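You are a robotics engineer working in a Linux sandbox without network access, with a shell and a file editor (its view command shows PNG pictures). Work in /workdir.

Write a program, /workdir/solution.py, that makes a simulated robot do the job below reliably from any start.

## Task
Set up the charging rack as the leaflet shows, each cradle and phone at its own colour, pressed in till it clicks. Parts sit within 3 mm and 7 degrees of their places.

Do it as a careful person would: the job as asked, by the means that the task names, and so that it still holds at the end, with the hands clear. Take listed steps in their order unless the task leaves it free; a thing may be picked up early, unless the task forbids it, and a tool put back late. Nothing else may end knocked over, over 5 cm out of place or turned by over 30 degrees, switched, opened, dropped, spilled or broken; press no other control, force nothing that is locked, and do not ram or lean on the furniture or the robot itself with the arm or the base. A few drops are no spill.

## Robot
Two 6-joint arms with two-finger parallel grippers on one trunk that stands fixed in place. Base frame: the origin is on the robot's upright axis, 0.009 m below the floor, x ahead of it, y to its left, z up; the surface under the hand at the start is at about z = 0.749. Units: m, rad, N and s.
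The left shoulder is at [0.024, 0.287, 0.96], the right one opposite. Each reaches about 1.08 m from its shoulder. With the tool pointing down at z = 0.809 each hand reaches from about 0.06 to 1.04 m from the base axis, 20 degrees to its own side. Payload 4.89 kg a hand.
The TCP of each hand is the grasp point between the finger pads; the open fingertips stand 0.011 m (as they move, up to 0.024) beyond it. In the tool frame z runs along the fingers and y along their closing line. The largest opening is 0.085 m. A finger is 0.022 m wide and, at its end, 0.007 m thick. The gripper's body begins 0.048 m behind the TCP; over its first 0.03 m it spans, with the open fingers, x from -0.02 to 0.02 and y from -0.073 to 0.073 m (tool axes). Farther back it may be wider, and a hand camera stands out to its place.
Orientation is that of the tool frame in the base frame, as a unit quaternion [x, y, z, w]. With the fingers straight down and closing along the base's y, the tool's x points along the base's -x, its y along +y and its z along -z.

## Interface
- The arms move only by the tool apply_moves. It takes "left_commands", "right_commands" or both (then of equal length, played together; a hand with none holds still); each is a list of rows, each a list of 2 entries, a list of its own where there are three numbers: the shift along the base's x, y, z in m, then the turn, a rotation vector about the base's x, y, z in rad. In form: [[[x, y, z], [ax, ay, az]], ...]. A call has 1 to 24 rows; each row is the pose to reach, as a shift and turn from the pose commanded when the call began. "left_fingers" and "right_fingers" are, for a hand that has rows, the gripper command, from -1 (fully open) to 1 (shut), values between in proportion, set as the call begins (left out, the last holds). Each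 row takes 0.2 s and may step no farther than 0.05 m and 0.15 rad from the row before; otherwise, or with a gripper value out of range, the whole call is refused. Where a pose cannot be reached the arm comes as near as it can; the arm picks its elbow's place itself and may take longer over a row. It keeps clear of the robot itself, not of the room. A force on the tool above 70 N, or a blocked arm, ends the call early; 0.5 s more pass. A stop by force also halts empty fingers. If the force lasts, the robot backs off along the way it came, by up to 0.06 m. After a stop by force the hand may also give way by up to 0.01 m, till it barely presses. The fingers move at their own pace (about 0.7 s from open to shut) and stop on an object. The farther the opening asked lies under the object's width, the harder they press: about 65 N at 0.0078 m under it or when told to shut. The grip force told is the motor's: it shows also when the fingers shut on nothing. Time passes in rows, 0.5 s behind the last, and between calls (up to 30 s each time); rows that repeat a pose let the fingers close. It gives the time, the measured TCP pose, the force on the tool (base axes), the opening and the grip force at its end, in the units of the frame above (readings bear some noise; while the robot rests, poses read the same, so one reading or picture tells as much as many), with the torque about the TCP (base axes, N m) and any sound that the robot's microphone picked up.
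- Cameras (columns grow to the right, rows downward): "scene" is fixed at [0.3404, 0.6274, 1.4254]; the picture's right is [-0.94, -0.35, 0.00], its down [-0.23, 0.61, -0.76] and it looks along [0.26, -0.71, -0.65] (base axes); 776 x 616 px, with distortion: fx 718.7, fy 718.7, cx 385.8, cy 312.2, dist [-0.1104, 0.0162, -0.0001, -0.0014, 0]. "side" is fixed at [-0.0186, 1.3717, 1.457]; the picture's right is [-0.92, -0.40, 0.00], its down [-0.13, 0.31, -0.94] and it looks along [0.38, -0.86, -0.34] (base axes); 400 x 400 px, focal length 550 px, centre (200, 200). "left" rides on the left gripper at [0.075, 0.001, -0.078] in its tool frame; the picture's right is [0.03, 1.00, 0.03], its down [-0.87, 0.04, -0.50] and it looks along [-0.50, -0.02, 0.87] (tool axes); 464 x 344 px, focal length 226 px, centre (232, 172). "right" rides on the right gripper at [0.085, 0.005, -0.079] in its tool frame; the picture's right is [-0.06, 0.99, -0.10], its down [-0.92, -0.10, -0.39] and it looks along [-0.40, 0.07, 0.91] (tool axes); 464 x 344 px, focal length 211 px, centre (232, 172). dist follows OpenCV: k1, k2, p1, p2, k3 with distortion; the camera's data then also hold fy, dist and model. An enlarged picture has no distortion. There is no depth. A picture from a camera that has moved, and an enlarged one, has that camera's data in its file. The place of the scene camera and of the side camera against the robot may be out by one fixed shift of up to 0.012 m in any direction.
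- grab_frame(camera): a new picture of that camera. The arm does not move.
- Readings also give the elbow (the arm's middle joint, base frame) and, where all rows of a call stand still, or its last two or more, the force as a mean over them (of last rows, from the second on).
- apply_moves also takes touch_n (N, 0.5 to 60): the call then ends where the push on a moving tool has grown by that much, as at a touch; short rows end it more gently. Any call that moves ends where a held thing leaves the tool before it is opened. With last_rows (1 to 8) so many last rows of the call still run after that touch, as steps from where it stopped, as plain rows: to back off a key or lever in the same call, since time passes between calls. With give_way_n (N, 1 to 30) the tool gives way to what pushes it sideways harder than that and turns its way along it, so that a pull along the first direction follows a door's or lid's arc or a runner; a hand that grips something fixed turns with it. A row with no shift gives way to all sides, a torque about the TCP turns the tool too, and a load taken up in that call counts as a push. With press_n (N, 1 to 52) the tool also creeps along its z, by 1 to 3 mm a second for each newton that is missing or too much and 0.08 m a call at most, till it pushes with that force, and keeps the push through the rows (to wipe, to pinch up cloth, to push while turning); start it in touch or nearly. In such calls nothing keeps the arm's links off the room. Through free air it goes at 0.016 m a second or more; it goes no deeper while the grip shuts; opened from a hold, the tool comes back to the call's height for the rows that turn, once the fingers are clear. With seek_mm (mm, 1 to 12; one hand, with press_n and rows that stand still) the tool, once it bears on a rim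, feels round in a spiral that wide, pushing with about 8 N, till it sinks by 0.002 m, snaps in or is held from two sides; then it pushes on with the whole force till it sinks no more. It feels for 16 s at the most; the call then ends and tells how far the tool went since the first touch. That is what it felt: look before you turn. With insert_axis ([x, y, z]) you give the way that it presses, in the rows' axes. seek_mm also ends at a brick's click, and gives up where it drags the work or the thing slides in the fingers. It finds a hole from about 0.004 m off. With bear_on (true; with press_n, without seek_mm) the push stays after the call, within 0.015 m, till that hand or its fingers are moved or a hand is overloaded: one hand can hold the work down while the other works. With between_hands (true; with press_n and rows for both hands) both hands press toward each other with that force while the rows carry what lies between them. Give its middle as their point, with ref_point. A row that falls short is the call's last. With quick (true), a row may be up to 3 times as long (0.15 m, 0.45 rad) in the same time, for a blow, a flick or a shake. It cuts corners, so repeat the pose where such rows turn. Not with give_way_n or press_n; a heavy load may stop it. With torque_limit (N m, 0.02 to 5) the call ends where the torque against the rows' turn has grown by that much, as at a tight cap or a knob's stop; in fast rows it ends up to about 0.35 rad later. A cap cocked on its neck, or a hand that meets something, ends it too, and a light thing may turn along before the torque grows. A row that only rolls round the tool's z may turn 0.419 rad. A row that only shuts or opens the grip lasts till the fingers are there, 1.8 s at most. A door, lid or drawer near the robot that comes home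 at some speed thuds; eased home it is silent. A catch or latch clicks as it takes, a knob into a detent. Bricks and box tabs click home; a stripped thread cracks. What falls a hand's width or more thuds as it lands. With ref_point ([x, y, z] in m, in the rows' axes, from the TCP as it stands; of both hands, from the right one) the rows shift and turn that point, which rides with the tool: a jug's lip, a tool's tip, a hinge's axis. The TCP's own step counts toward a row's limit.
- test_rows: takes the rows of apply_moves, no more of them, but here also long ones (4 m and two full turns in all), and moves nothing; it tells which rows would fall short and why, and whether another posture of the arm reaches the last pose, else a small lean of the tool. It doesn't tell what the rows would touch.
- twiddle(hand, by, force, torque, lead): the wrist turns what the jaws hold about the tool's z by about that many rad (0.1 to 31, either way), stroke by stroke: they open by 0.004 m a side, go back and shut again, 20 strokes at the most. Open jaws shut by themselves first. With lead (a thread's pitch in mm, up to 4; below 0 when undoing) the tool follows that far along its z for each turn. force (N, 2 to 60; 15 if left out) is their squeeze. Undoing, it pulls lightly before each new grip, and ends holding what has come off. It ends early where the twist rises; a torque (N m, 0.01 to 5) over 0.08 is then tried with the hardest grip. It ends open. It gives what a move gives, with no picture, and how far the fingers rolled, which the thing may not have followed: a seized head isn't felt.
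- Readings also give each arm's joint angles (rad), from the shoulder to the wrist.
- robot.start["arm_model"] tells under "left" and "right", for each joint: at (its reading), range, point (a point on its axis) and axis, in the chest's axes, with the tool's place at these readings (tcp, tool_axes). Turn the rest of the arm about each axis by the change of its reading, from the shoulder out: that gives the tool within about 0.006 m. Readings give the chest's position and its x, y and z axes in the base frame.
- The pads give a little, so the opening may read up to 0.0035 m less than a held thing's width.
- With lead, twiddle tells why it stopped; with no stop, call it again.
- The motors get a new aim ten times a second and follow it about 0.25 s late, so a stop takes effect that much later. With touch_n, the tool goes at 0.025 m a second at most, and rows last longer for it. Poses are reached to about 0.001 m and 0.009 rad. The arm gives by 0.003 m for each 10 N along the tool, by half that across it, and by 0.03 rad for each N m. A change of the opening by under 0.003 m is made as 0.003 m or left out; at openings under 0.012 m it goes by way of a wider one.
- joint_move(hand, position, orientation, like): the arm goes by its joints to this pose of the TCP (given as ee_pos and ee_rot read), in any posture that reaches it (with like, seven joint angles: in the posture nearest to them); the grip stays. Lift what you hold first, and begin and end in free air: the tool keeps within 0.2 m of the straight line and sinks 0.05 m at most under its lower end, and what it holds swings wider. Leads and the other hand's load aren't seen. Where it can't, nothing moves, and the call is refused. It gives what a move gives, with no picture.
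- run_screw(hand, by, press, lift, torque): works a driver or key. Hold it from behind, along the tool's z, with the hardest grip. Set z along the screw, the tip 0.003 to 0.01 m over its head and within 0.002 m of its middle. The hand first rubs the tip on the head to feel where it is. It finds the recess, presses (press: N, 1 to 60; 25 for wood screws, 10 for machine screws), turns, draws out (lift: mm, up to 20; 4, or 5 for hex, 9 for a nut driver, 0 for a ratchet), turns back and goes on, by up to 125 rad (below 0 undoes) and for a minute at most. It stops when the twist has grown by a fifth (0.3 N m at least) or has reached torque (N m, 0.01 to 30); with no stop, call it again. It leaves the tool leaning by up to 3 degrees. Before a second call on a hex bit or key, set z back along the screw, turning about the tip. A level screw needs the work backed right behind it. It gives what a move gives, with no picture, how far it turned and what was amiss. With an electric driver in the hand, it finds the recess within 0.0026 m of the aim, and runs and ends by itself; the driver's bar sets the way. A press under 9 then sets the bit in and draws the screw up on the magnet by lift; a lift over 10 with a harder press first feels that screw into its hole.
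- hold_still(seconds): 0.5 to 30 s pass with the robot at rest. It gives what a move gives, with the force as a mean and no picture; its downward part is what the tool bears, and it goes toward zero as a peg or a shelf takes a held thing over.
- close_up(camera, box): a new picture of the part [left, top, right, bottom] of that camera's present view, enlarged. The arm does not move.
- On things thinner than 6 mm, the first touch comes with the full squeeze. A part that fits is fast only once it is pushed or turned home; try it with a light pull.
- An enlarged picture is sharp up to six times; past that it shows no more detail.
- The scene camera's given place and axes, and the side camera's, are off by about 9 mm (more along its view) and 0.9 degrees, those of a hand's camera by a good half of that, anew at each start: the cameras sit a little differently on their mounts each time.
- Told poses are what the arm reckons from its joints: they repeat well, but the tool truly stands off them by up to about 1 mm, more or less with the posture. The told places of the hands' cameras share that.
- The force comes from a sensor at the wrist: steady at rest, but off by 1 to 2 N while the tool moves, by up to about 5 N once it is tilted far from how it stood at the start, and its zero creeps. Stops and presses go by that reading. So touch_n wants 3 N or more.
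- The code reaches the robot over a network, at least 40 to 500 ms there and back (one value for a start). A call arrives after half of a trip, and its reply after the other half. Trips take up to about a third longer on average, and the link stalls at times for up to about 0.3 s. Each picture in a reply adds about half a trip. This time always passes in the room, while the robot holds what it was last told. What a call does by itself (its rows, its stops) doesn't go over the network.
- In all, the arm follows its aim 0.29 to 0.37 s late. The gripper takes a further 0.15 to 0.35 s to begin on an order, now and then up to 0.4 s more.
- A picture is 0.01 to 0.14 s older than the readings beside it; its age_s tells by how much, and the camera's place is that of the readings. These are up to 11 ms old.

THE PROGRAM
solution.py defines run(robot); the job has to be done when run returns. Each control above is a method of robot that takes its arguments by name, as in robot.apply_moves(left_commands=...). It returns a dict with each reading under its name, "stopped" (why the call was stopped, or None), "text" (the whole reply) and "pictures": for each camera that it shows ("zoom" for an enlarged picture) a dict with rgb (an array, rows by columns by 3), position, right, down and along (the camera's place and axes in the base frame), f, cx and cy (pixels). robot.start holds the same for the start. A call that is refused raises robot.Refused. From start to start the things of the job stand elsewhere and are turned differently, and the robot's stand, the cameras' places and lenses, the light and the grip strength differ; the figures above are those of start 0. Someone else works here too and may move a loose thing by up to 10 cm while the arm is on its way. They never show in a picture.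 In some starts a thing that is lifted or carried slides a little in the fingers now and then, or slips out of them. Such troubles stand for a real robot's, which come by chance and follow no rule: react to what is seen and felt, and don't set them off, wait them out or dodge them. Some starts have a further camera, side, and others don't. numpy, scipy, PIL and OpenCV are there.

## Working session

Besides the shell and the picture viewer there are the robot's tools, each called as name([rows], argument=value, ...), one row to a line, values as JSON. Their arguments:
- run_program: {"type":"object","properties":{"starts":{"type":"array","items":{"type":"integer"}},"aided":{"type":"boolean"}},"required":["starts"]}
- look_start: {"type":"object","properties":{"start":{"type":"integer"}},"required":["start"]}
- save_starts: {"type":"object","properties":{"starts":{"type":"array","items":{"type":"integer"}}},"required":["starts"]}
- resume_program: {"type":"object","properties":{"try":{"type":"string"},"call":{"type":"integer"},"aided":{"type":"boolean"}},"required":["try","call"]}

Start 0 reads:
t: 0.0
left_ee_pos: [0.5398, 0.1516, 1.0593]
left_ee_rot: [0.0, 1.0, 0.0, 0.0]
left_force: [0.0, 0.0, 0.0]
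left_wrist_torque: [0.0, 0.0, 0.0]
left_width: 0.0851
left_finger_force: 0.0
left_joint angles: [0.264, 0.117, 0.0, 1.662, 1.778, 1.571, 0.264]
left_elbow: [0.1061, 0.4, 1.3821]
right_ee_pos: [0.6234, -0.2957, 1.0795]
right_ee_rot: [0.001, 1.0, 0.0, 0.0]
right_force: [0.0, 0.0, 0.0]
right_wrist_torque: [0.0, 0.0, 0.0]
right_width: 0.0851
right_finger_force: 0.0
right_joint angles: [-0.017, 0.173, 0.0, 1.543, 1.717, 1.571, -0.016]
right_elbow: [0.1328, -0.414, 1.3793]
chest position: [0.0001, -0.0001, 0.96]
chest axes: [[1.0, -0.0003, 0.0], [0.0003, 1.0, 0.0], [0.0, 0.0, 1.0]]
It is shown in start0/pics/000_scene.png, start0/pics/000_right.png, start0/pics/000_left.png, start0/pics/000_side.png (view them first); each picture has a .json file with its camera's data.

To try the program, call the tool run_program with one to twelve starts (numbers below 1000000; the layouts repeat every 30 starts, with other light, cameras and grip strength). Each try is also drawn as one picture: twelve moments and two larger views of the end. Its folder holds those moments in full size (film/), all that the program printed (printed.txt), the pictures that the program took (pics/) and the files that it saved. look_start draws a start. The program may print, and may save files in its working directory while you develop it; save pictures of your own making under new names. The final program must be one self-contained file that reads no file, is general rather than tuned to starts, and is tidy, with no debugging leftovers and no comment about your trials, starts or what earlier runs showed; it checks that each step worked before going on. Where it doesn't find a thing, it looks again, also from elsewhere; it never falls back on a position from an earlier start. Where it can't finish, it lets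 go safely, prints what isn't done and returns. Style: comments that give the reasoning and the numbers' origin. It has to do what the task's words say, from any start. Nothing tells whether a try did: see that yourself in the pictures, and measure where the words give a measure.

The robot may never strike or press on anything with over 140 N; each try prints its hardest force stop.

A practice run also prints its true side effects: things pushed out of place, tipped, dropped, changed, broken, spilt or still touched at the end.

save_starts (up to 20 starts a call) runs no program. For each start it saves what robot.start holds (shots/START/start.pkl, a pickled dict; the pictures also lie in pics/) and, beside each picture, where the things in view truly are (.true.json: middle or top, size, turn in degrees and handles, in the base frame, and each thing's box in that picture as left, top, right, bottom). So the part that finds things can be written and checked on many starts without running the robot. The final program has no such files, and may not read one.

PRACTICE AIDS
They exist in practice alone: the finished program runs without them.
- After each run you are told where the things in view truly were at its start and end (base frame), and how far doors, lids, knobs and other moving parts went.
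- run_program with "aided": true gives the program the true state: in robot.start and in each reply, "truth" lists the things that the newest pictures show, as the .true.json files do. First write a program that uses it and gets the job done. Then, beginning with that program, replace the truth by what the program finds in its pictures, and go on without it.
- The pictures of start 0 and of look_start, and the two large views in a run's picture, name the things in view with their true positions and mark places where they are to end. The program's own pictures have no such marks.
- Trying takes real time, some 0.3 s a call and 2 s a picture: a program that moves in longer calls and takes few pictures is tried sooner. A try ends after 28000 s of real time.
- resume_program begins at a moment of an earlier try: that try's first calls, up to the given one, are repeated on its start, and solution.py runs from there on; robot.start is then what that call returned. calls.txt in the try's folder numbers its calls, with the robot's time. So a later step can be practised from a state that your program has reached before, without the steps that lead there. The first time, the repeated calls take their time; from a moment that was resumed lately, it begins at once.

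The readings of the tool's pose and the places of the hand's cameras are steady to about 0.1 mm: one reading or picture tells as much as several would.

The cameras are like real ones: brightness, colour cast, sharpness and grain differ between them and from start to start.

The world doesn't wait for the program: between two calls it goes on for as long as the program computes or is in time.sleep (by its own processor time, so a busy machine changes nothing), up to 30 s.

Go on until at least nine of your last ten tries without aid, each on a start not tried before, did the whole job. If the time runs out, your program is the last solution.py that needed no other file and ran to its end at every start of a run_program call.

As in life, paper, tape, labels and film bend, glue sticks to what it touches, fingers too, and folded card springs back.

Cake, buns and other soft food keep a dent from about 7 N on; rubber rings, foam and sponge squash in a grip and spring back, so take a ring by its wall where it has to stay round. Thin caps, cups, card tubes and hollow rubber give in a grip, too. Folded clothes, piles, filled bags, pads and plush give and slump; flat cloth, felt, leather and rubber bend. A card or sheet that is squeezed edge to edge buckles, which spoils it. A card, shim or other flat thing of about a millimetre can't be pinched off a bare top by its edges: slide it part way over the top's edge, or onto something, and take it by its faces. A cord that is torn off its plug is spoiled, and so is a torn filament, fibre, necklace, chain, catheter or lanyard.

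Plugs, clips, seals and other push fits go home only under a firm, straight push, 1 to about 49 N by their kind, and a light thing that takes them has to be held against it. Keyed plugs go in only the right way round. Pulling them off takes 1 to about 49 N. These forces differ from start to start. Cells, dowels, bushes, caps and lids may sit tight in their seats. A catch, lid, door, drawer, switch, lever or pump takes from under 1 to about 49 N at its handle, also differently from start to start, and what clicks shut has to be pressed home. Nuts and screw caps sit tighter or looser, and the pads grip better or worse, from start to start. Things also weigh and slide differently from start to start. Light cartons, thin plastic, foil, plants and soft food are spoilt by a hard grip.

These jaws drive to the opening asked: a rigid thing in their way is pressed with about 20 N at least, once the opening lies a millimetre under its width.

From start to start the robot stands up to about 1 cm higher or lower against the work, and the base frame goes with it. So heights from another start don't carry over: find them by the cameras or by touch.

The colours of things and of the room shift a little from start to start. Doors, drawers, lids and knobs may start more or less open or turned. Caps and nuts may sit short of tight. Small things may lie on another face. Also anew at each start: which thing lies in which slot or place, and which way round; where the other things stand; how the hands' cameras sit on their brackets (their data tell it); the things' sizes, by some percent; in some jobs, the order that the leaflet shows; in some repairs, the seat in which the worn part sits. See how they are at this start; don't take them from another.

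```bash
cd /workdir; ls -laR . | head -50; cat start0/pics/*.json; nproc; free -g; python3 -V; python3 -c "import cv2, scipy, numpy; print(cv2.__version__, scipy.__version__, numpy.__version__)"
```

```text
.:
total 16
drwxr-xr-x  4 agent agent 4096 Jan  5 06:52 .
drwxr-xr-x 22 root  root  4096 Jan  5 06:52 ..
drwxr-xr-x  2 agent agent 4096 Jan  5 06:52 pics
drwxr-xr-x  3 agent agent 4096 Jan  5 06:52 start0

./pics:
total 8
drwxr-xr-x 2 agent agent 4096 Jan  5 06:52 .
drwxr-xr-x 4 agent agent 4096 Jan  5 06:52 ..

./start0:
total 12
drwxr-xr-x 3 agent agent 4096 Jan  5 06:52 .
drwxr-xr-x 4 agent agent 4096 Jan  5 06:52 ..
drwxr-xr-x 2 agent agent 4096 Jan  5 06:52 pics

./start0/pics:
total 1464
drwxr-xr-x 2 agent agent   4096 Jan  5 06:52 .
drwxr-xr-x 3 agent agent   4096 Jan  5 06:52 ..
-rw-r--r-- 1 agent agent    199 Jan  1  1970 000_left.json
-rw-r--r-- 1 agent agent 265440 Jan  1  1970 000_left.png
-rw-r--r-- 1 agent agent    196 Jan  1  1970 000_right.json
-rw-r--r-- 1 agent agent 278336 Jan  1  1970 000_right.png
-rw-r--r-- 1 agent agent    279 Jan  1  1970 000_scene.json
-rw-r--r-- 1 agent agent 700541 Jan  1  1970 000_scene.png
-rw-r--r-- 1 agent agent    198 Jan  1  1970 000_side.json
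-rw-r--r-- 1 agent agent 223353 Jan  1  1970 000_side.png
{"position": [0.4635, 0.1524, 1.1365], "right": [-0.0274, 0.9991, -0.0327], "down": [0.8663, 0.0401, 0.498], "along": [0.4988, -0.0147, -0.8666], "f": 226.3, "cx": 232.0, "cy": 172.0, "age_s": 0.039}{"position": [0.538, -0.2904, 1.1575], "right": [0.0639, 0.9925, 0.1037], "down": [0.9152, -0.0997, 0.3903], "along": [0.3977, 0.07, -0.9148], "f": 211.0, "cx": 232.0, "cy": 172.0, "age_s": 0.024}{"position": [0.3404, 0.6274, 1.4254], "right": [-0.9382, -0.3461, 0.0], "down": [-0.2259, 0.6123, -0.7576], "along": [0.2622, -0.7108, -0.6527], "f": 718.7, "cx": 385.8, "cy": 312.2, "fy": 718.7, "dist": [-0.1104, 0.0162, -0.0001, -0.0014, 0], "model": "radial", "age_s": 0.099}{"position": [-0.0186, 1.3717, 1.457], "right": [-0.9167, -0.3997, 0.0], "down": [-0.134, 0.3074, -0.9421], "along": [0.3765, -0.8636, -0.3353], "f": 549.5, "cx": 200.0, "cy": 200.0, "age_s": 0.061}2
               total        used        free      shared  buff/cache   available
Mem:               3           0           3           0           0           3
Swap:              0           0           0
Python 3.13.15
4.12.0 1.16.1 2.3.5
```

View /workdir/start0/pics/000_scene.png

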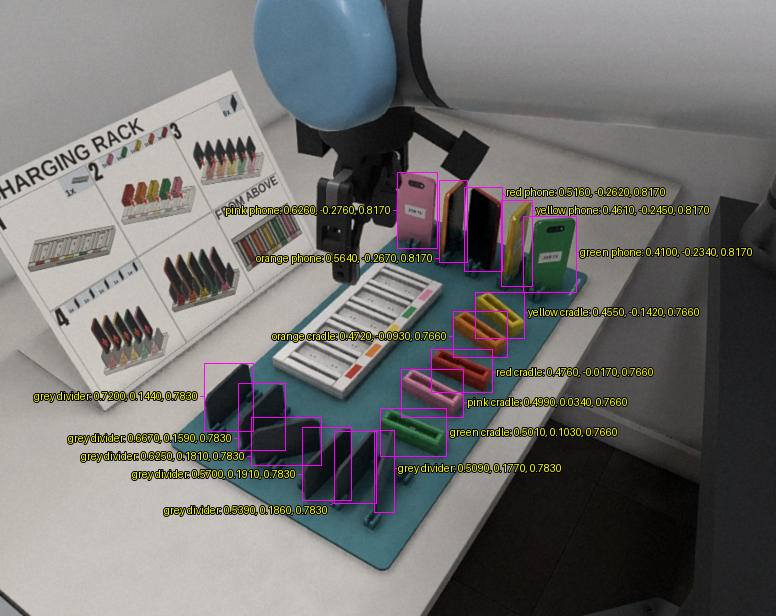

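View /workdir/start0/pics/000_right.png

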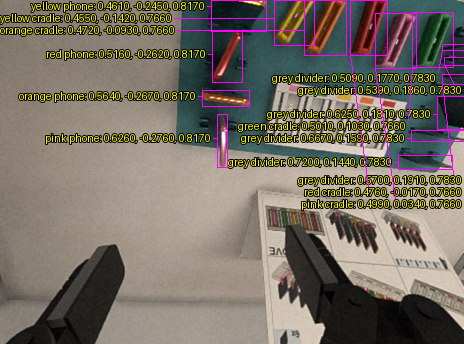

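View /workdir/start0/pics/000_left.png

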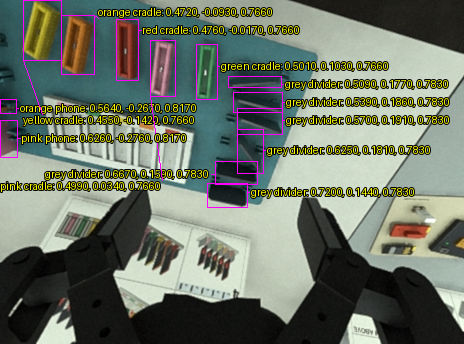

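View /workdir/start0/pics/000_side.png

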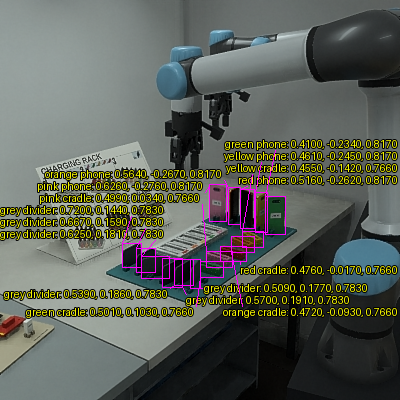

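save_starts(starts=[0,1,2,3,4,5,6,7,8,9,10,11,12,13,14,15,16,17,18,19])

```text
shots/0: start.pkl, pics/000_scene.true.json, pics/000_right.true.json, pics/000_left.true.json, pics/000_side.true.json
shots/1: start.pkl, pics/000_scene.true.json, pics/000_right.true.json, pics/000_left.true.json, pics/000_side.true.json
shots/2: start.pkl, pics/000_scene.true.json, pics/000_right.true.json, pics/000_left.true.json, pics/000_side.true.json
shots/3: start.pkl, pics/000_scene.true.json, pics/000_right.true.json, pics/000_left.true.json, pics/000_side.true.json
shots/4: start.pkl, pics/000_scene.true.json, pics/000_right.true.json, pics/000_left.true.json, pics/000_side.true.json
shots/5: start.pkl, pics/000_scene.true.json, pics/000_right.true.json, pics/000_left.true.json, pics/000_side.true.json
shots/6: start.pkl, pics/000_scene.true.json, pics/000_right.true.json, pics/000_left.true.json, pics/000_side.true.json
shots/7: start.pkl, pics/000_scene.true.json, pics/000_right.true.json, pics/000_left.true.json, pics/000_side.true.json
shots/8: start.pkl, pics/000_scene.true.json, pics/000_right.true.json, pics/000_left.true.json, pics/000_side.true.json
shots/9: start.pkl, pics/000_scene.true.json, pics/000_right.true.json, pics/000_left.true.json, pics/000_side.true.json
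shots/10: start.pkl, pics/000_scene.true.json, pics/000_right.true.json, pics/000_left.true.json, pics/000_side.true.json
shots/11: start.pkl, pics/000_scene.true.json, pics/000_right.true.json, pics/000_left.true.json, pics/000_side.true.json
shots/12: start.pkl, pics/000_scene.true.json, pics/000_right.true.json, pics/000_left.true.json, pics/000_side.true.json
shots/13: start.pkl, pics/000_scene.true.json, pics/000_right.true.json, pics/000_left.true.json, pics/000_side.true.json
shots/14: start.pkl, pics/000_scene.true.json, pics/000_right.true.json, pics/000_left.true.json, pics/000_side.true.json
shots/15: start.pkl, pics/000_scene.true.json, pics/000_right.true.json, pics/000_left.true.json, pics/000_side.true.json
shots/16: start.pkl, pics/000_scene.true.json, pics/000_right.true.json, pics/000_left.true.json, pics/000_side.true.json
shots/17: start.pkl, pics/000_scene.true.json, pics/000_right.true.json, pics/000_left.true.json, pics/000_side.true.json
shots/18: start.pkl, pics/000_scene.true.json, pics/000_right.true.json, pics/000_left.true.json, pics/000_side.true.json
shots/19: start.pkl, pics/000_scene.true.json, pics/000_right.true.json, pics/000_left.true.json, pics/000_side.true.json
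```

```bash
cd /workdir; cat > solution.py <<'EOF'
import pickle
def run(robot):
    s = robot.start
    print({k:v for k,v in s.items() if k!='pictures'})
    for box in ([0,60,330,420],[0,170,130,300],[90,120,220,250],[160,80,290,210],[40,260,180,400],[140,220,260,340],[200,160,320,280],[260,250,460,410],[360,280,540,460],[380,160,600,310],[190,350,410,540],[270,330,380,410]):
        r = robot.close_up(camera='scene', box=box)
        print(r['text'])
EOF
```

```text
(no output)
```

run_program(starts=[0], aided=true)

```text
start 0: the program ran to its end; ended at 7 s after 12 calls; force stops 0; side effects: none; picture: runs/002_start0/film.png
truly, at the start (base frame, m): grey divider middle [0.509, 0.177, 0.783], turned -174.0 degrees; grey divider middle [0.539, 0.186, 0.783], turned 168.0 degrees; grey divider middle [0.57, 0.191, 0.783], turned 163.0 degrees; grey divider middle [0.625, 0.181, 0.783], turned 127.0 degrees; grey divider middle [0.667, 0.159, 0.783], turned 168.0 degrees; grey divider middle [0.72, 0.144, 0.783], turned 169.0 degrees; red cradle middle [0.476, -0.017, 0.766], turned 79.0 degrees; red phone middle [0.516, -0.262, 0.817], turned 57.0 degrees; orange cradle middle [0.472, -0.093, 0.766], turned -117.0 degrees; orange phone middle [0.564, -0.267, 0.817], turned 168.0 degrees; yellow cradle middle [0.455, -0.142, 0.766], turned -125.0 degrees; yellow phone middle [0.461, -0.245, 0.817], turned -12.0 degrees; green cradle middle [0.501, 0.103, 0.766], turned -98.0 degrees; green phone middle [0.41, -0.234, 0.817], turned -58.0 degrees; pink cradle middle [0.499, 0.034, 0.766], turned 75.0 degrees; pink phone middle [0.626, -0.276, 0.817], turned -96.0 degrees
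truly, at the end (base frame, m): grey divider middle [0.509, 0.177, 0.783], turned -174.0 degrees; grey divider middle [0.539, 0.186, 0.783], turned 168.0 degrees; grey divider middle [0.57, 0.191, 0.783], turned 163.0 degrees; grey divider middle [0.625, 0.181, 0.783], turned 127.0 degrees; grey divider middle [0.667, 0.159, 0.783], turned 168.0 degrees; grey divider middle [0.72, 0.144, 0.783], turned 169.0 degrees; red cradle middle [0.476, -0.017, 0.766], turned 79.0 degrees; red phone middle [0.516, -0.262, 0.817], turned 57.0 degrees; orange cradle middle [0.472, -0.093, 0.766], turned -117.0 degrees; orange phone middle [0.564, -0.267, 0.817], turned 168.0 degrees; yellow cradle middle [0.455, -0.142, 0.766], turned -125.0 degrees; yellow phone middle [0.461, -0.245, 0.817], turned -12.0 degrees; green cradle middle [0.501, 0.103, 0.766], turned -98.0 degrees; green phone middle [0.41, -0.234, 0.817], turned -58.0 degrees; pink cradle middle [0.499, 0.034, 0.766], turned 75.0 degrees; pink phone middle [0.626, -0.276, 0.817], turned -96.0 degrees
een phone', 'centre': [0.41, -0.234, 0.817], 'size': [0.009, 0.061, 0.126], 'yaw': -58.0, 'tilt': 0, 'foot_top_z': [0.754, 0.88]}, {'name': 'pink cradle', 'centre': [0.499, 0.034, 0.766], 'size': [0.023, 0.076, 0.023], 'yaw': 75.0, 'tilt': 0, 'foot_top_z': [0.754, 0.777]}, {'name': 'pink phone', 'centre': [0.626, -0.276, 0.817], 'size': [0.009, 0.061, 0.126], 'yaw': -96.0, 'tilt': 0, 'foot_top_z': [0.754, 0.88]}], 'arm_model': {'left': {'at': [0.26337, 0.11641, 0.0, 1.66208, 1.77901, 1.5708, 0.26337], 'range': [[-2.96706, 2.96706], [-1.65806, 1.95477], [0.0, 0.0], [0.03491, 2.86234], [-1.15192, 4.76475], [-2.96706, 2.96706], [-3.05433, 3.05433]], 'point': [[0.06, 0.42, 0.0], [0.0241, 0.2868, 0.0], [0.0241, 0.2868, 0.0],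 [0.1058, 0.4004, 0.4221], [0.4762, 0.3005, 0.3413], [0.4431, 0.1779, 0.3413], [0.5397, 0.1518, 0.2413]], 'axis': [[0.0, 0.0, -1.0], [0.2604, 0.9655, 0.0], [0.0, 0.0, 0.0], [0.2604, 0.9655, 0.0], [-0.2604, -0.9655, 0.0], [0.9655, -0.2604, 0.0006], [-0.0006, 0.0001, 1.0]], 'slides': [False, False, False, False, False, False, False], 'tcp': [0.5398, 0.1518, 0.0993], 'tool_axes': [[-1.0, 0.0001, -0.0006], [0.0001, 1.0, -0.0001], [0.0006, -0.0001, -1.0]]}, 'right': {'at': [-0.0171, 0.17366, 0.0, 1.54357, 1.71688, 1.57045, -0.01641], 'range': [[-2.96706, 2.96706], [-1.65806, 1.95477], [0.0, 0.0], [0.03491, 2.86234], [-1.15192, 4.76475], [-2.96706, 2.96706], [-3.05433, 3.05433]], 'point': [[0.06, -0.42, 0.0], [0.0624, -0.282, 0.0], [0.0624, -0.282, 0.0], [0.1335, -0.4143, 0.4186], [0.5213, -0.4209, 0.3614], [0.5235, -0.2939, 0.3614], [0.6234, -0.2956, 0.2614]], 'axis': [[0.0, 0.0, 1.0], [0.0171, 0.9999, 0.0], [0.0, 0.0, 0.0], [0.0171, 0.9999, 0.0], [-0.0171, -0.9999, 0.0], [-0.9999, 0.0171, 0.0004], [-0.0004, 0.0003, -1.0]], 'slides': [False, False, False, False, False, False, False], 'tcp': [0.6234, -0.2956, 0.1193], 'tool_axes': [[-1.0, 0.0007, 0.0004], [0.0007, 1.0, 0.0003], [-0.0004, 0.0003, -1.0]]}}}
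1.64 times; it has an f, cx and cy of its own
4.56 times; it has an f, cx and cy of its own
4.57 times; it has an f, cx and cy of its own
4.57 times; it has an f, cx and cy of its own
4.28 times; it has an f, cx and cy of its own
5.06 times; it has an f, cx and cy of its own
5.06 times; it has an f, cx and cy of its own
3.83 times; it has an f, cx and cy of its own
3.39 times; it has an f, cx and cy of its own
3.47 times; it has an f, cx and cy of its own
3.17 times; it has an f, cx and cy of its own
7.03 times; it has an f, cx and cy of its own
```

```bash
cd /workdir; ls -R runs | head -70; cat runs/002_start0/printed.txt | head -c 6000; cat shots/0/pics/000_scene.true.json
```

```text
runs:
002_start0

runs/002_start0:
calls.txt
film
film.png
pics
printed.txt
solution.py

runs/002_start0/film:
00_0s.png
01_0s.png
02_0s.png
03_5s.png
04_5s.png
05_5s.png
06_5s.png
07_5s.png
08_5s.png
09_7s.png
10_7s.png
11_7s.png

runs/002_start0/pics:
000_left.json
000_left.png
000_right.json
000_right.png
000_scene.json
000_scene.png
000_side.json
000_side.png
001_zoom.json
001_zoom.png
002_zoom.json
002_zoom.png
003_zoom.json
003_zoom.png
004_zoom.json
004_zoom.png
005_zoom.json
005_zoom.png
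006_zoom.json
006_zoom.png
007_zoom.json
007_zoom.png
008_zoom.json
008_zoom.png
009_zoom.json
009_zoom.png
010_zoom.json
010_zoom.png
012_zoom.json
012_zoom.png
013_zoom.json
013_zoom.png
{'stopped': None, 'text': 't: 0.0\nleft_ee_pos: [0.5398, 0.1516, 1.0593]\nleft_ee_rot: [0.0, 1.0, 0.0, 0.0]\nleft_force: [0.0, 0.0, 0.0]\nleft_wrist_torque: [0.0, 0.0, 0.0]\nleft_width: 0.0851\nleft_finger_force: 0.0\nleft_joint angles: [0.264, 0.117, 0.0, 1.662, 1.778, 1.571, 0.264]\nleft_elbow: [0.1061, 0.4, 1.3821]\nright_ee_pos: [0.6234, -0.2957, 1.0795]\nright_ee_rot: [0.001, 1.0, 0.0, 0.0]\nright_force: [0.0, 0.0, 0.0]\nright_wrist_torque: [0.0, 0.0, 0.0]\nright_width: 0.0851\nright_finger_force: 0.0\nright_joint angles: [-0.017, 0.173, 0.0, 1.543, 1.717, 1.571, -0.016]\nright_elbow: [0.1328, -0.414, 1.3793]\nchest position: [0.0001, -0.0001, 0.96]\nchest axes: [[1.0, -0.0003, 0.0], [0.0003, 1.0, 0.0], [0.0, 0.0, 1.0]]', 't': 0.0, 'left_ee_pos': [0.5398, 0.1516, 1.0593], 'left_ee_rot': [0.0, 1.0, 0.0, 0.0], 'left_force': [0.0, 0.0, 0.0], 'left_wrist_torque': [0.0, 0.0, 0.0], 'left_width': 0.0851, 'left_finger_force': 0.0, 'left_joint angles': [0.264, 0.117, 0.0, 1.662, 1.778, 1.571, 0.264], 'left_elbow': [0.1061, 0.4, 1.3821], 'right_ee_pos': [0.6234, -0.2957, 1.0795], 'right_ee_rot': [0.001, 1.0, 0.0, 0.0], 'right_force': [0.0, 0.0, 0.0], 'right_wrist_torque': [0.0, 0.0, 0.0], 'right_width': 0.0851, 'right_finger_force': 0.0, 'right_joint angles': [-0.017, 0.173, 0.0, 1.543, 1.717, 1.571, -0.016], 'right_elbow': [0.1328, -0.414, 1.3793], 'chest position': [0.0001, -0.0001, 0.96], 'chest axes': [[1.0, -0.0003, 0.0], [0.0003, 1.0, 0.0], [0.0, 0.0, 1.0]], 'truth': [{'name': 'grey divider', 'centre': [0.509, 0.177, 0.783], 'size': [0.004, 0.076, 0.057], 'yaw': -174.0, 'tilt': 0, 'foot_top_z':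 [0.754, 0.812]}, {'name': 'grey divider', 'centre': [0.539, 0.186, 0.783], 'size': [0.004, 0.076, 0.057], 'yaw': 168.0, 'tilt': 0, 'foot_top_z': [0.754, 0.812]}, {'name': 'grey divider', 'centre': [0.57, 0.191, 0.783], 'size': [0.004, 0.076, 0.057], 'yaw': 163.0, 'tilt': 0, 'foot_top_z': [0.754, 0.812]}, {'name': 'grey divider', 'centre': [0.625, 0.181, 0.783], 'size': [0.004, 0.076, 0.057], 'yaw': 127.0, 'tilt': 0, 'foot_top_z': [0.754, 0.812]}, {'name': 'grey divider', 'centre': [0.667, 0.159, 0.783], 'size': [0.004, 0.076, 0.057], 'yaw': 168.0, 'tilt': 0, 'foot_top_z': [0.754, 0.812]}, {'name': 'grey divider', 'centre': [0.72, 0.144, 0.783], 'size': [0.004, 0.076, 0.057], 'yaw': 169.0, 'tilt': 0, 'foot_top_z': [0.754, 0.812]}, {'name': 'red cradle', 'centre': [0.476, -0.017, 0.766], 'size': [0.023, 0.076, 0.023], 'yaw': 79.0, 'tilt': 0, 'foot_top_z': [0.754, 0.777]}, {'name': 'red phone', 'centre': [0.516, -0.262, 0.817], 'size': [0.009, 0.061, 0.126], 'yaw': 57.0, 'tilt': 0, 'foot_top_z': [0.754, 0.88]}, {'name': 'orange cradle', 'centre': [0.472, -0.093, 0.766], 'size': [0.023, 0.076, 0.023], 'yaw': -117.0, 'tilt': 0, 'foot_top_z': [0.754, 0.777]}, {'name': 'orange phone', 'centre': [0.564, -0.267, 0.817], 'size': [0.009, 0.061, 0.126], 'yaw': 168.0, 'tilt': 0, 'foot_top_z': [0.754, 0.88]}, {'name': 'yellow cradle', 'centre': [0.455, -0.142, 0.766], 'size': [0.023, 0.076, 0.023], 'yaw': -125.0, 'tilt': 0, 'foot_top_z': [0.754, 0.777]}, {'name': 'yellow phone', 'centre': [0.461, -0.245, 0.817], 'size': [0.009, 0.061, 0.126], 'yaw': -12.0, 'tilt': 0, 'foot_top_z': [0.754, 0.88]}, {'name': 'green cradle', 'centre': [0.501, 0.103, 0.766], 'size': [0.023, 0.076, 0.023], 'yaw': -98.0, 'tilt': 0, 'foot_top_z': [0.754, 0.777]}, {'name': 'green phone', 'centre': [0.41, -0.234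, 0.817], 'size': [0.009, 0.061, 0.126], 'yaw': -58.0, 'tilt': 0, 'foot_top_z': [0.754, 0.88]}, {'name': 'pink cradle', 'centre': [0.499, 0.034, 0.766], 'size': [0.023, 0.076, 0.023], 'yaw': 75.0, 'tilt': 0, 'foot_top_z': [0.754, 0.777]}, {'name': 'pink phone', 'centre': [0.626, -0.276, 0.817], 'size': [0.009, 0.061, 0.126], 'yaw': -96.0, 'tilt': 0, 'foot_top_z': [0.754, 0.88]}], 'arm_model': {'left': {'at': [0.26337, 0.11641, 0.0, 1.66208, 1.77901, 1.5708, 0.26337], 'range': [[-2.96706, 2.96706], [-1.65806, 1.95477], [0.0, 0.0], [0.03491, 2.86234], [-1.15192, 4.76475], [-2.96706, 2.96706], [-3.05433, 3.05433]], 'point': [[0.06, 0.42, 0.0], [0.0241, 0.2868, 0.0], [0.0241, 0.2868, 0.0], [0.1058, 0.4004, 0.4221], [0.4762, 0.3005, 0.3413], [0.4431, 0.1779, 0.3413], [0.5397, 0.1518, 0.2413]], 'axis': [[0.0, 0.0, -1.0], [0.2604, 0.9655, 0.0], [0.0, 0.0, 0.0], [0.2604, 0.9655, 0.0], [-0.2604, -0.9655, 0.0], [0.9655, -0.2604, 0.0006], [-0.0006, 0.0001, 1.0]], 'slides': [False, False, False, False, False, False, False], 'tcp': [0.5398, 0.1518, 0.0993], 'tool_axes': [[-1.0, 0.0001, -0.0006], [0.0001, 1.0, -0.0001], [0.0006, -0.0001, -1.0]]}, 'right': {'at': [-0.0171, 0.17366, 0.0, 1.54357, 1.71688, 1.57045, -0.01641], 'range': [[-2.96706, 2.96706], [-1.65806, 1.95477], [0.0, 0.0], [0.03491, 2.86234], [-1.15192, 4.76475], [-2.96706, 2.96706], [-3.05433, 3.05433]], 'point': [[0.06, -0.42, 0.0], [0.0624, -0.282, 0.0], [0.0624, -0.282, 0.0], [0.1335, -0.4143, 0.4186], [0.5213, -0.4209, 0.3614], [0.5235, -0.2939, 0.3614], [0.6234, -0.2956, 0.2614]], 'axis': [[0.0, 0.0, 1.0], [0.0171, 0.9999, 0.0], [0.0, 0.0, 0.0], [0.0171, 0.9999, 0.0], [-0.0171, -0.9999, 0.0], [-0.9999, 0.0171, 0.0004], [-0.0004, 0.0003, -1.0]], 'slides': [False, False, False, False, False, False, False], 'tcp': [0.6234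, -0.2956, 0.1193], 'tool_axes': [[-1.0, 0.0007, 0.0004], [0.0007, 1.0, 0.0003], [-0.0004, 0.0003, -1.0]]}}}
1.64 times; it has an f, cx and cy of its own
4.56 times; it has an f, cx and cy of its own
4.57 times; it has an f, cx and cy of its own
4.57 times; it has an f, cx and cy of its own
4.28 times; it has an f, cx and cy of its own
5.06 times; it has an f, cx and cy of its own
5.06 times; it has an f, cx and cy of its own
3.83 times; it has an f, cx and cy of its own
3.39 times; it has an f, cx and cy of its own
3.47 times; it has an f, cx and cy of its own
3.17 times; it has an f, cx and cy of its own
7.03 times; it has an f, cx and cy of its own
{"time_s": 0.0, "things": [{"name": "grey divider", "centre": [0.509, 0.177, 0.783], "size": [0.004, 0.076, 0.057], "yaw": -174.0, "tilt": 0, "foot_top_z": [0.754, 0.812], "box": [374, 430, 394, 512]}, {"name": "grey divider", "centre": [0.539, 0.186, 0.783], "size": [0.004, 0.076, 0.057], "yaw": 168.0, "tilt": 0, "foot_top_z": [0.754, 0.812], "box": [334, 431, 376, 503]}, {"name": "grey divider", "centre": [0.57, 0.191, 0.783], "size": [0.004, 0.076, 0.057], "yaw": 163.0, "tilt": 0, "foot_top_z": [0.754, 0.812], "box": [302, 427, 351, 500]}, {"name": "grey divider", "centre": [0.625, 0.181, 0.783], "size": [0.004, 0.076, 0.057], "yaw": 127.0, "tilt": 0, "foot_top_z": [0.754, 0.812], "box": [251, 417, 321, 465]}, {"name": "grey divider", "centre": [0.667, 0.159, 0.783], "size": [0.004, 0.076, 0.057], "yaw": 168.0, "tilt": 0, "foot_top_z": [0.754, 0.812], "box": [238, 383, 285, 450]}, {"name": "grey divider", "centre": [0.72, 0.144, 0.783], "size": [0.004, 0.076, 0.057], "yaw": 169.0, "tilt": 0, "foot_top_z": [0.754, 0.812], "box": [204, 363, 253, 431]}, {"name": "red cradle", "centre": [0.476, -0.017, 0.766], "size": [0.023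, 0.076, 0.023], "yaw": 79.0, "tilt": 0, "foot_top_z": [0.754, 0.777], "box": [431, 349, 492, 392]}, {"name": "red phone", "centre": [0.516, -0.262, 0.817], "size": [0.009, 0.061, 0.126], "yaw": 57.0, "tilt": 0, "foot_top_z": [0.754, 0.88], "box": [464, 187, 502, 271]}, {"name": "orange cradle", "centre": [0.472, -0.093, 0.766], "size": [0.023, 0.076, 0.023], "yaw": -117.0, "tilt": 0, "foot_top_z": [0.754, 0.777], "box": [453, 311, 507, 357]}, {"name": "orange phone", "centre": [0.564, -0.267, 0.817], "size": [0.009, 0.061, 0.126], "yaw": 168.0, "tilt": 0, "foot_top_z": [0.754, 0.88], "box": [439, 180, 467, 262]}, {"name": "yellow cradle", "centre": [0.455, -0.142, 0.766], "size": [0.023, 0.076, 0.023], "yaw": -125.0, "tilt": 0, "foot_top_z": [0.754, 0.777], "box": [475, 292, 524, 338]}, {"name": "yellow phone", "centre": [0.461, -0.245, 0.817], "size": [0.009, 0.061, 0.126], "yaw": -12.0, "tilt": 0, "foot_top_z": [0.754, 0.88], "box": [501, 200, 532, 286]}, {"name": "green cradle", "centre": [0.501, 0.103, 0.766], "size": [0.023, 0.076, 0.023], "yaw": -98.0, "tilt": 0, "foot_top_z": [0.754, 0.777], "box": [380, 408, 446, 456]}, {"name": "green phone", "centre": [0.41, -0.234, 0.817], "size": [0.009, 0.061, 0.126], "yaw": -58.0, "tilt": 0, "foot_top_z": [0.754, 0.88], "box": [523, 216, 576, 292]}, {"name": "pink cradle", "centre": [0.499, 0.034, 0.766], "size": [0.023, 0.076, 0.023], "yaw": 75.0, "tilt": 0, "foot_top_z": [0.754, 0.777], "box": [401, 369, 463, 417]}, {"name": "pink phone", "centre": [0.626, -0.276, 0.817], "size": [0.009, 0.061, 0.126], "yaw": -96.0, "tilt": 0, "foot_top_z": [0.754, 0.88], "box": [397, 172, 437, 248]}]}
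```

View /workdir/runs/002_start0/pics/001_zoom.png

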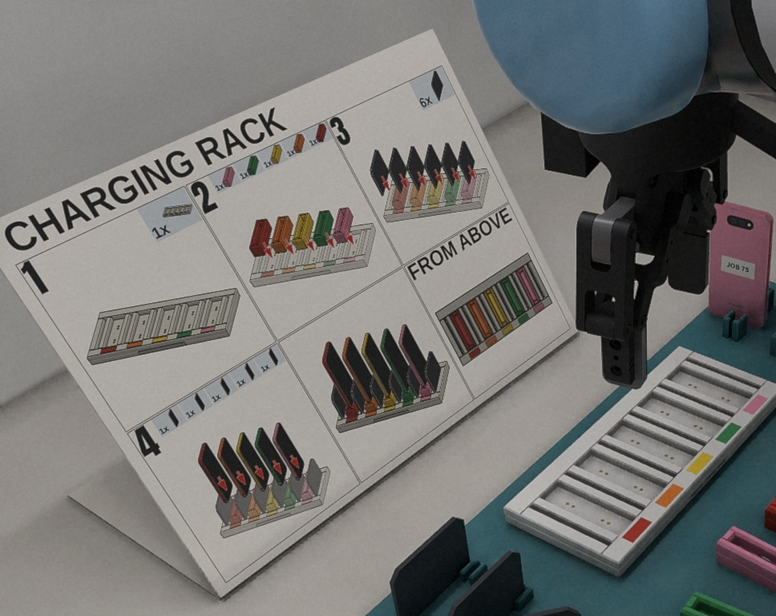

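```bash
cd /workdir; mkdir -p tmp; cat > montage.py <<'EOF'
import sys, cv2, numpy as np
def montage(ims, cols, out, maxw=1800):
    h=max(i.shape[0] for i in ims); w=max(i.shape[1] for i in ims)
    rows=(len(ims)+cols-1)//cols
    M=np.zeros((rows*h,cols*w,3),np.uint8)
    for k,i in enumerate(ims):
        if i.ndim==2: i=cv2.cvtColor(i,cv2.COLOR_GRAY2BGR)
        r,c=divmod(k,cols); M[r*h:r*h+i.shape[0],c*w:c*w+i.shape[1]]=i
    if M.shape[1]>maxw:
        s=maxw/M.shape[1]; M=cv2.resize(M,None,fx=s,fy=s,interpolation=cv2.INTER_AREA)
    cv2.imwrite(out,M)
if __name__=='__main__':
    montage([cv2.imread(f) for f in sys.argv[3:]],int(sys.argv[2]),sys.argv[1])
EOF
P=runs/002_start0/pics; python3 montage.py tmp/a.png 3 $P/00[2-7]_zoom.png; python3 montage.py tmp/b.png 2 $P/008_zoom.png $P/009_zoom.png $P/010_zoom.png $P/012_zoom.png
```

```text
(no output)
```

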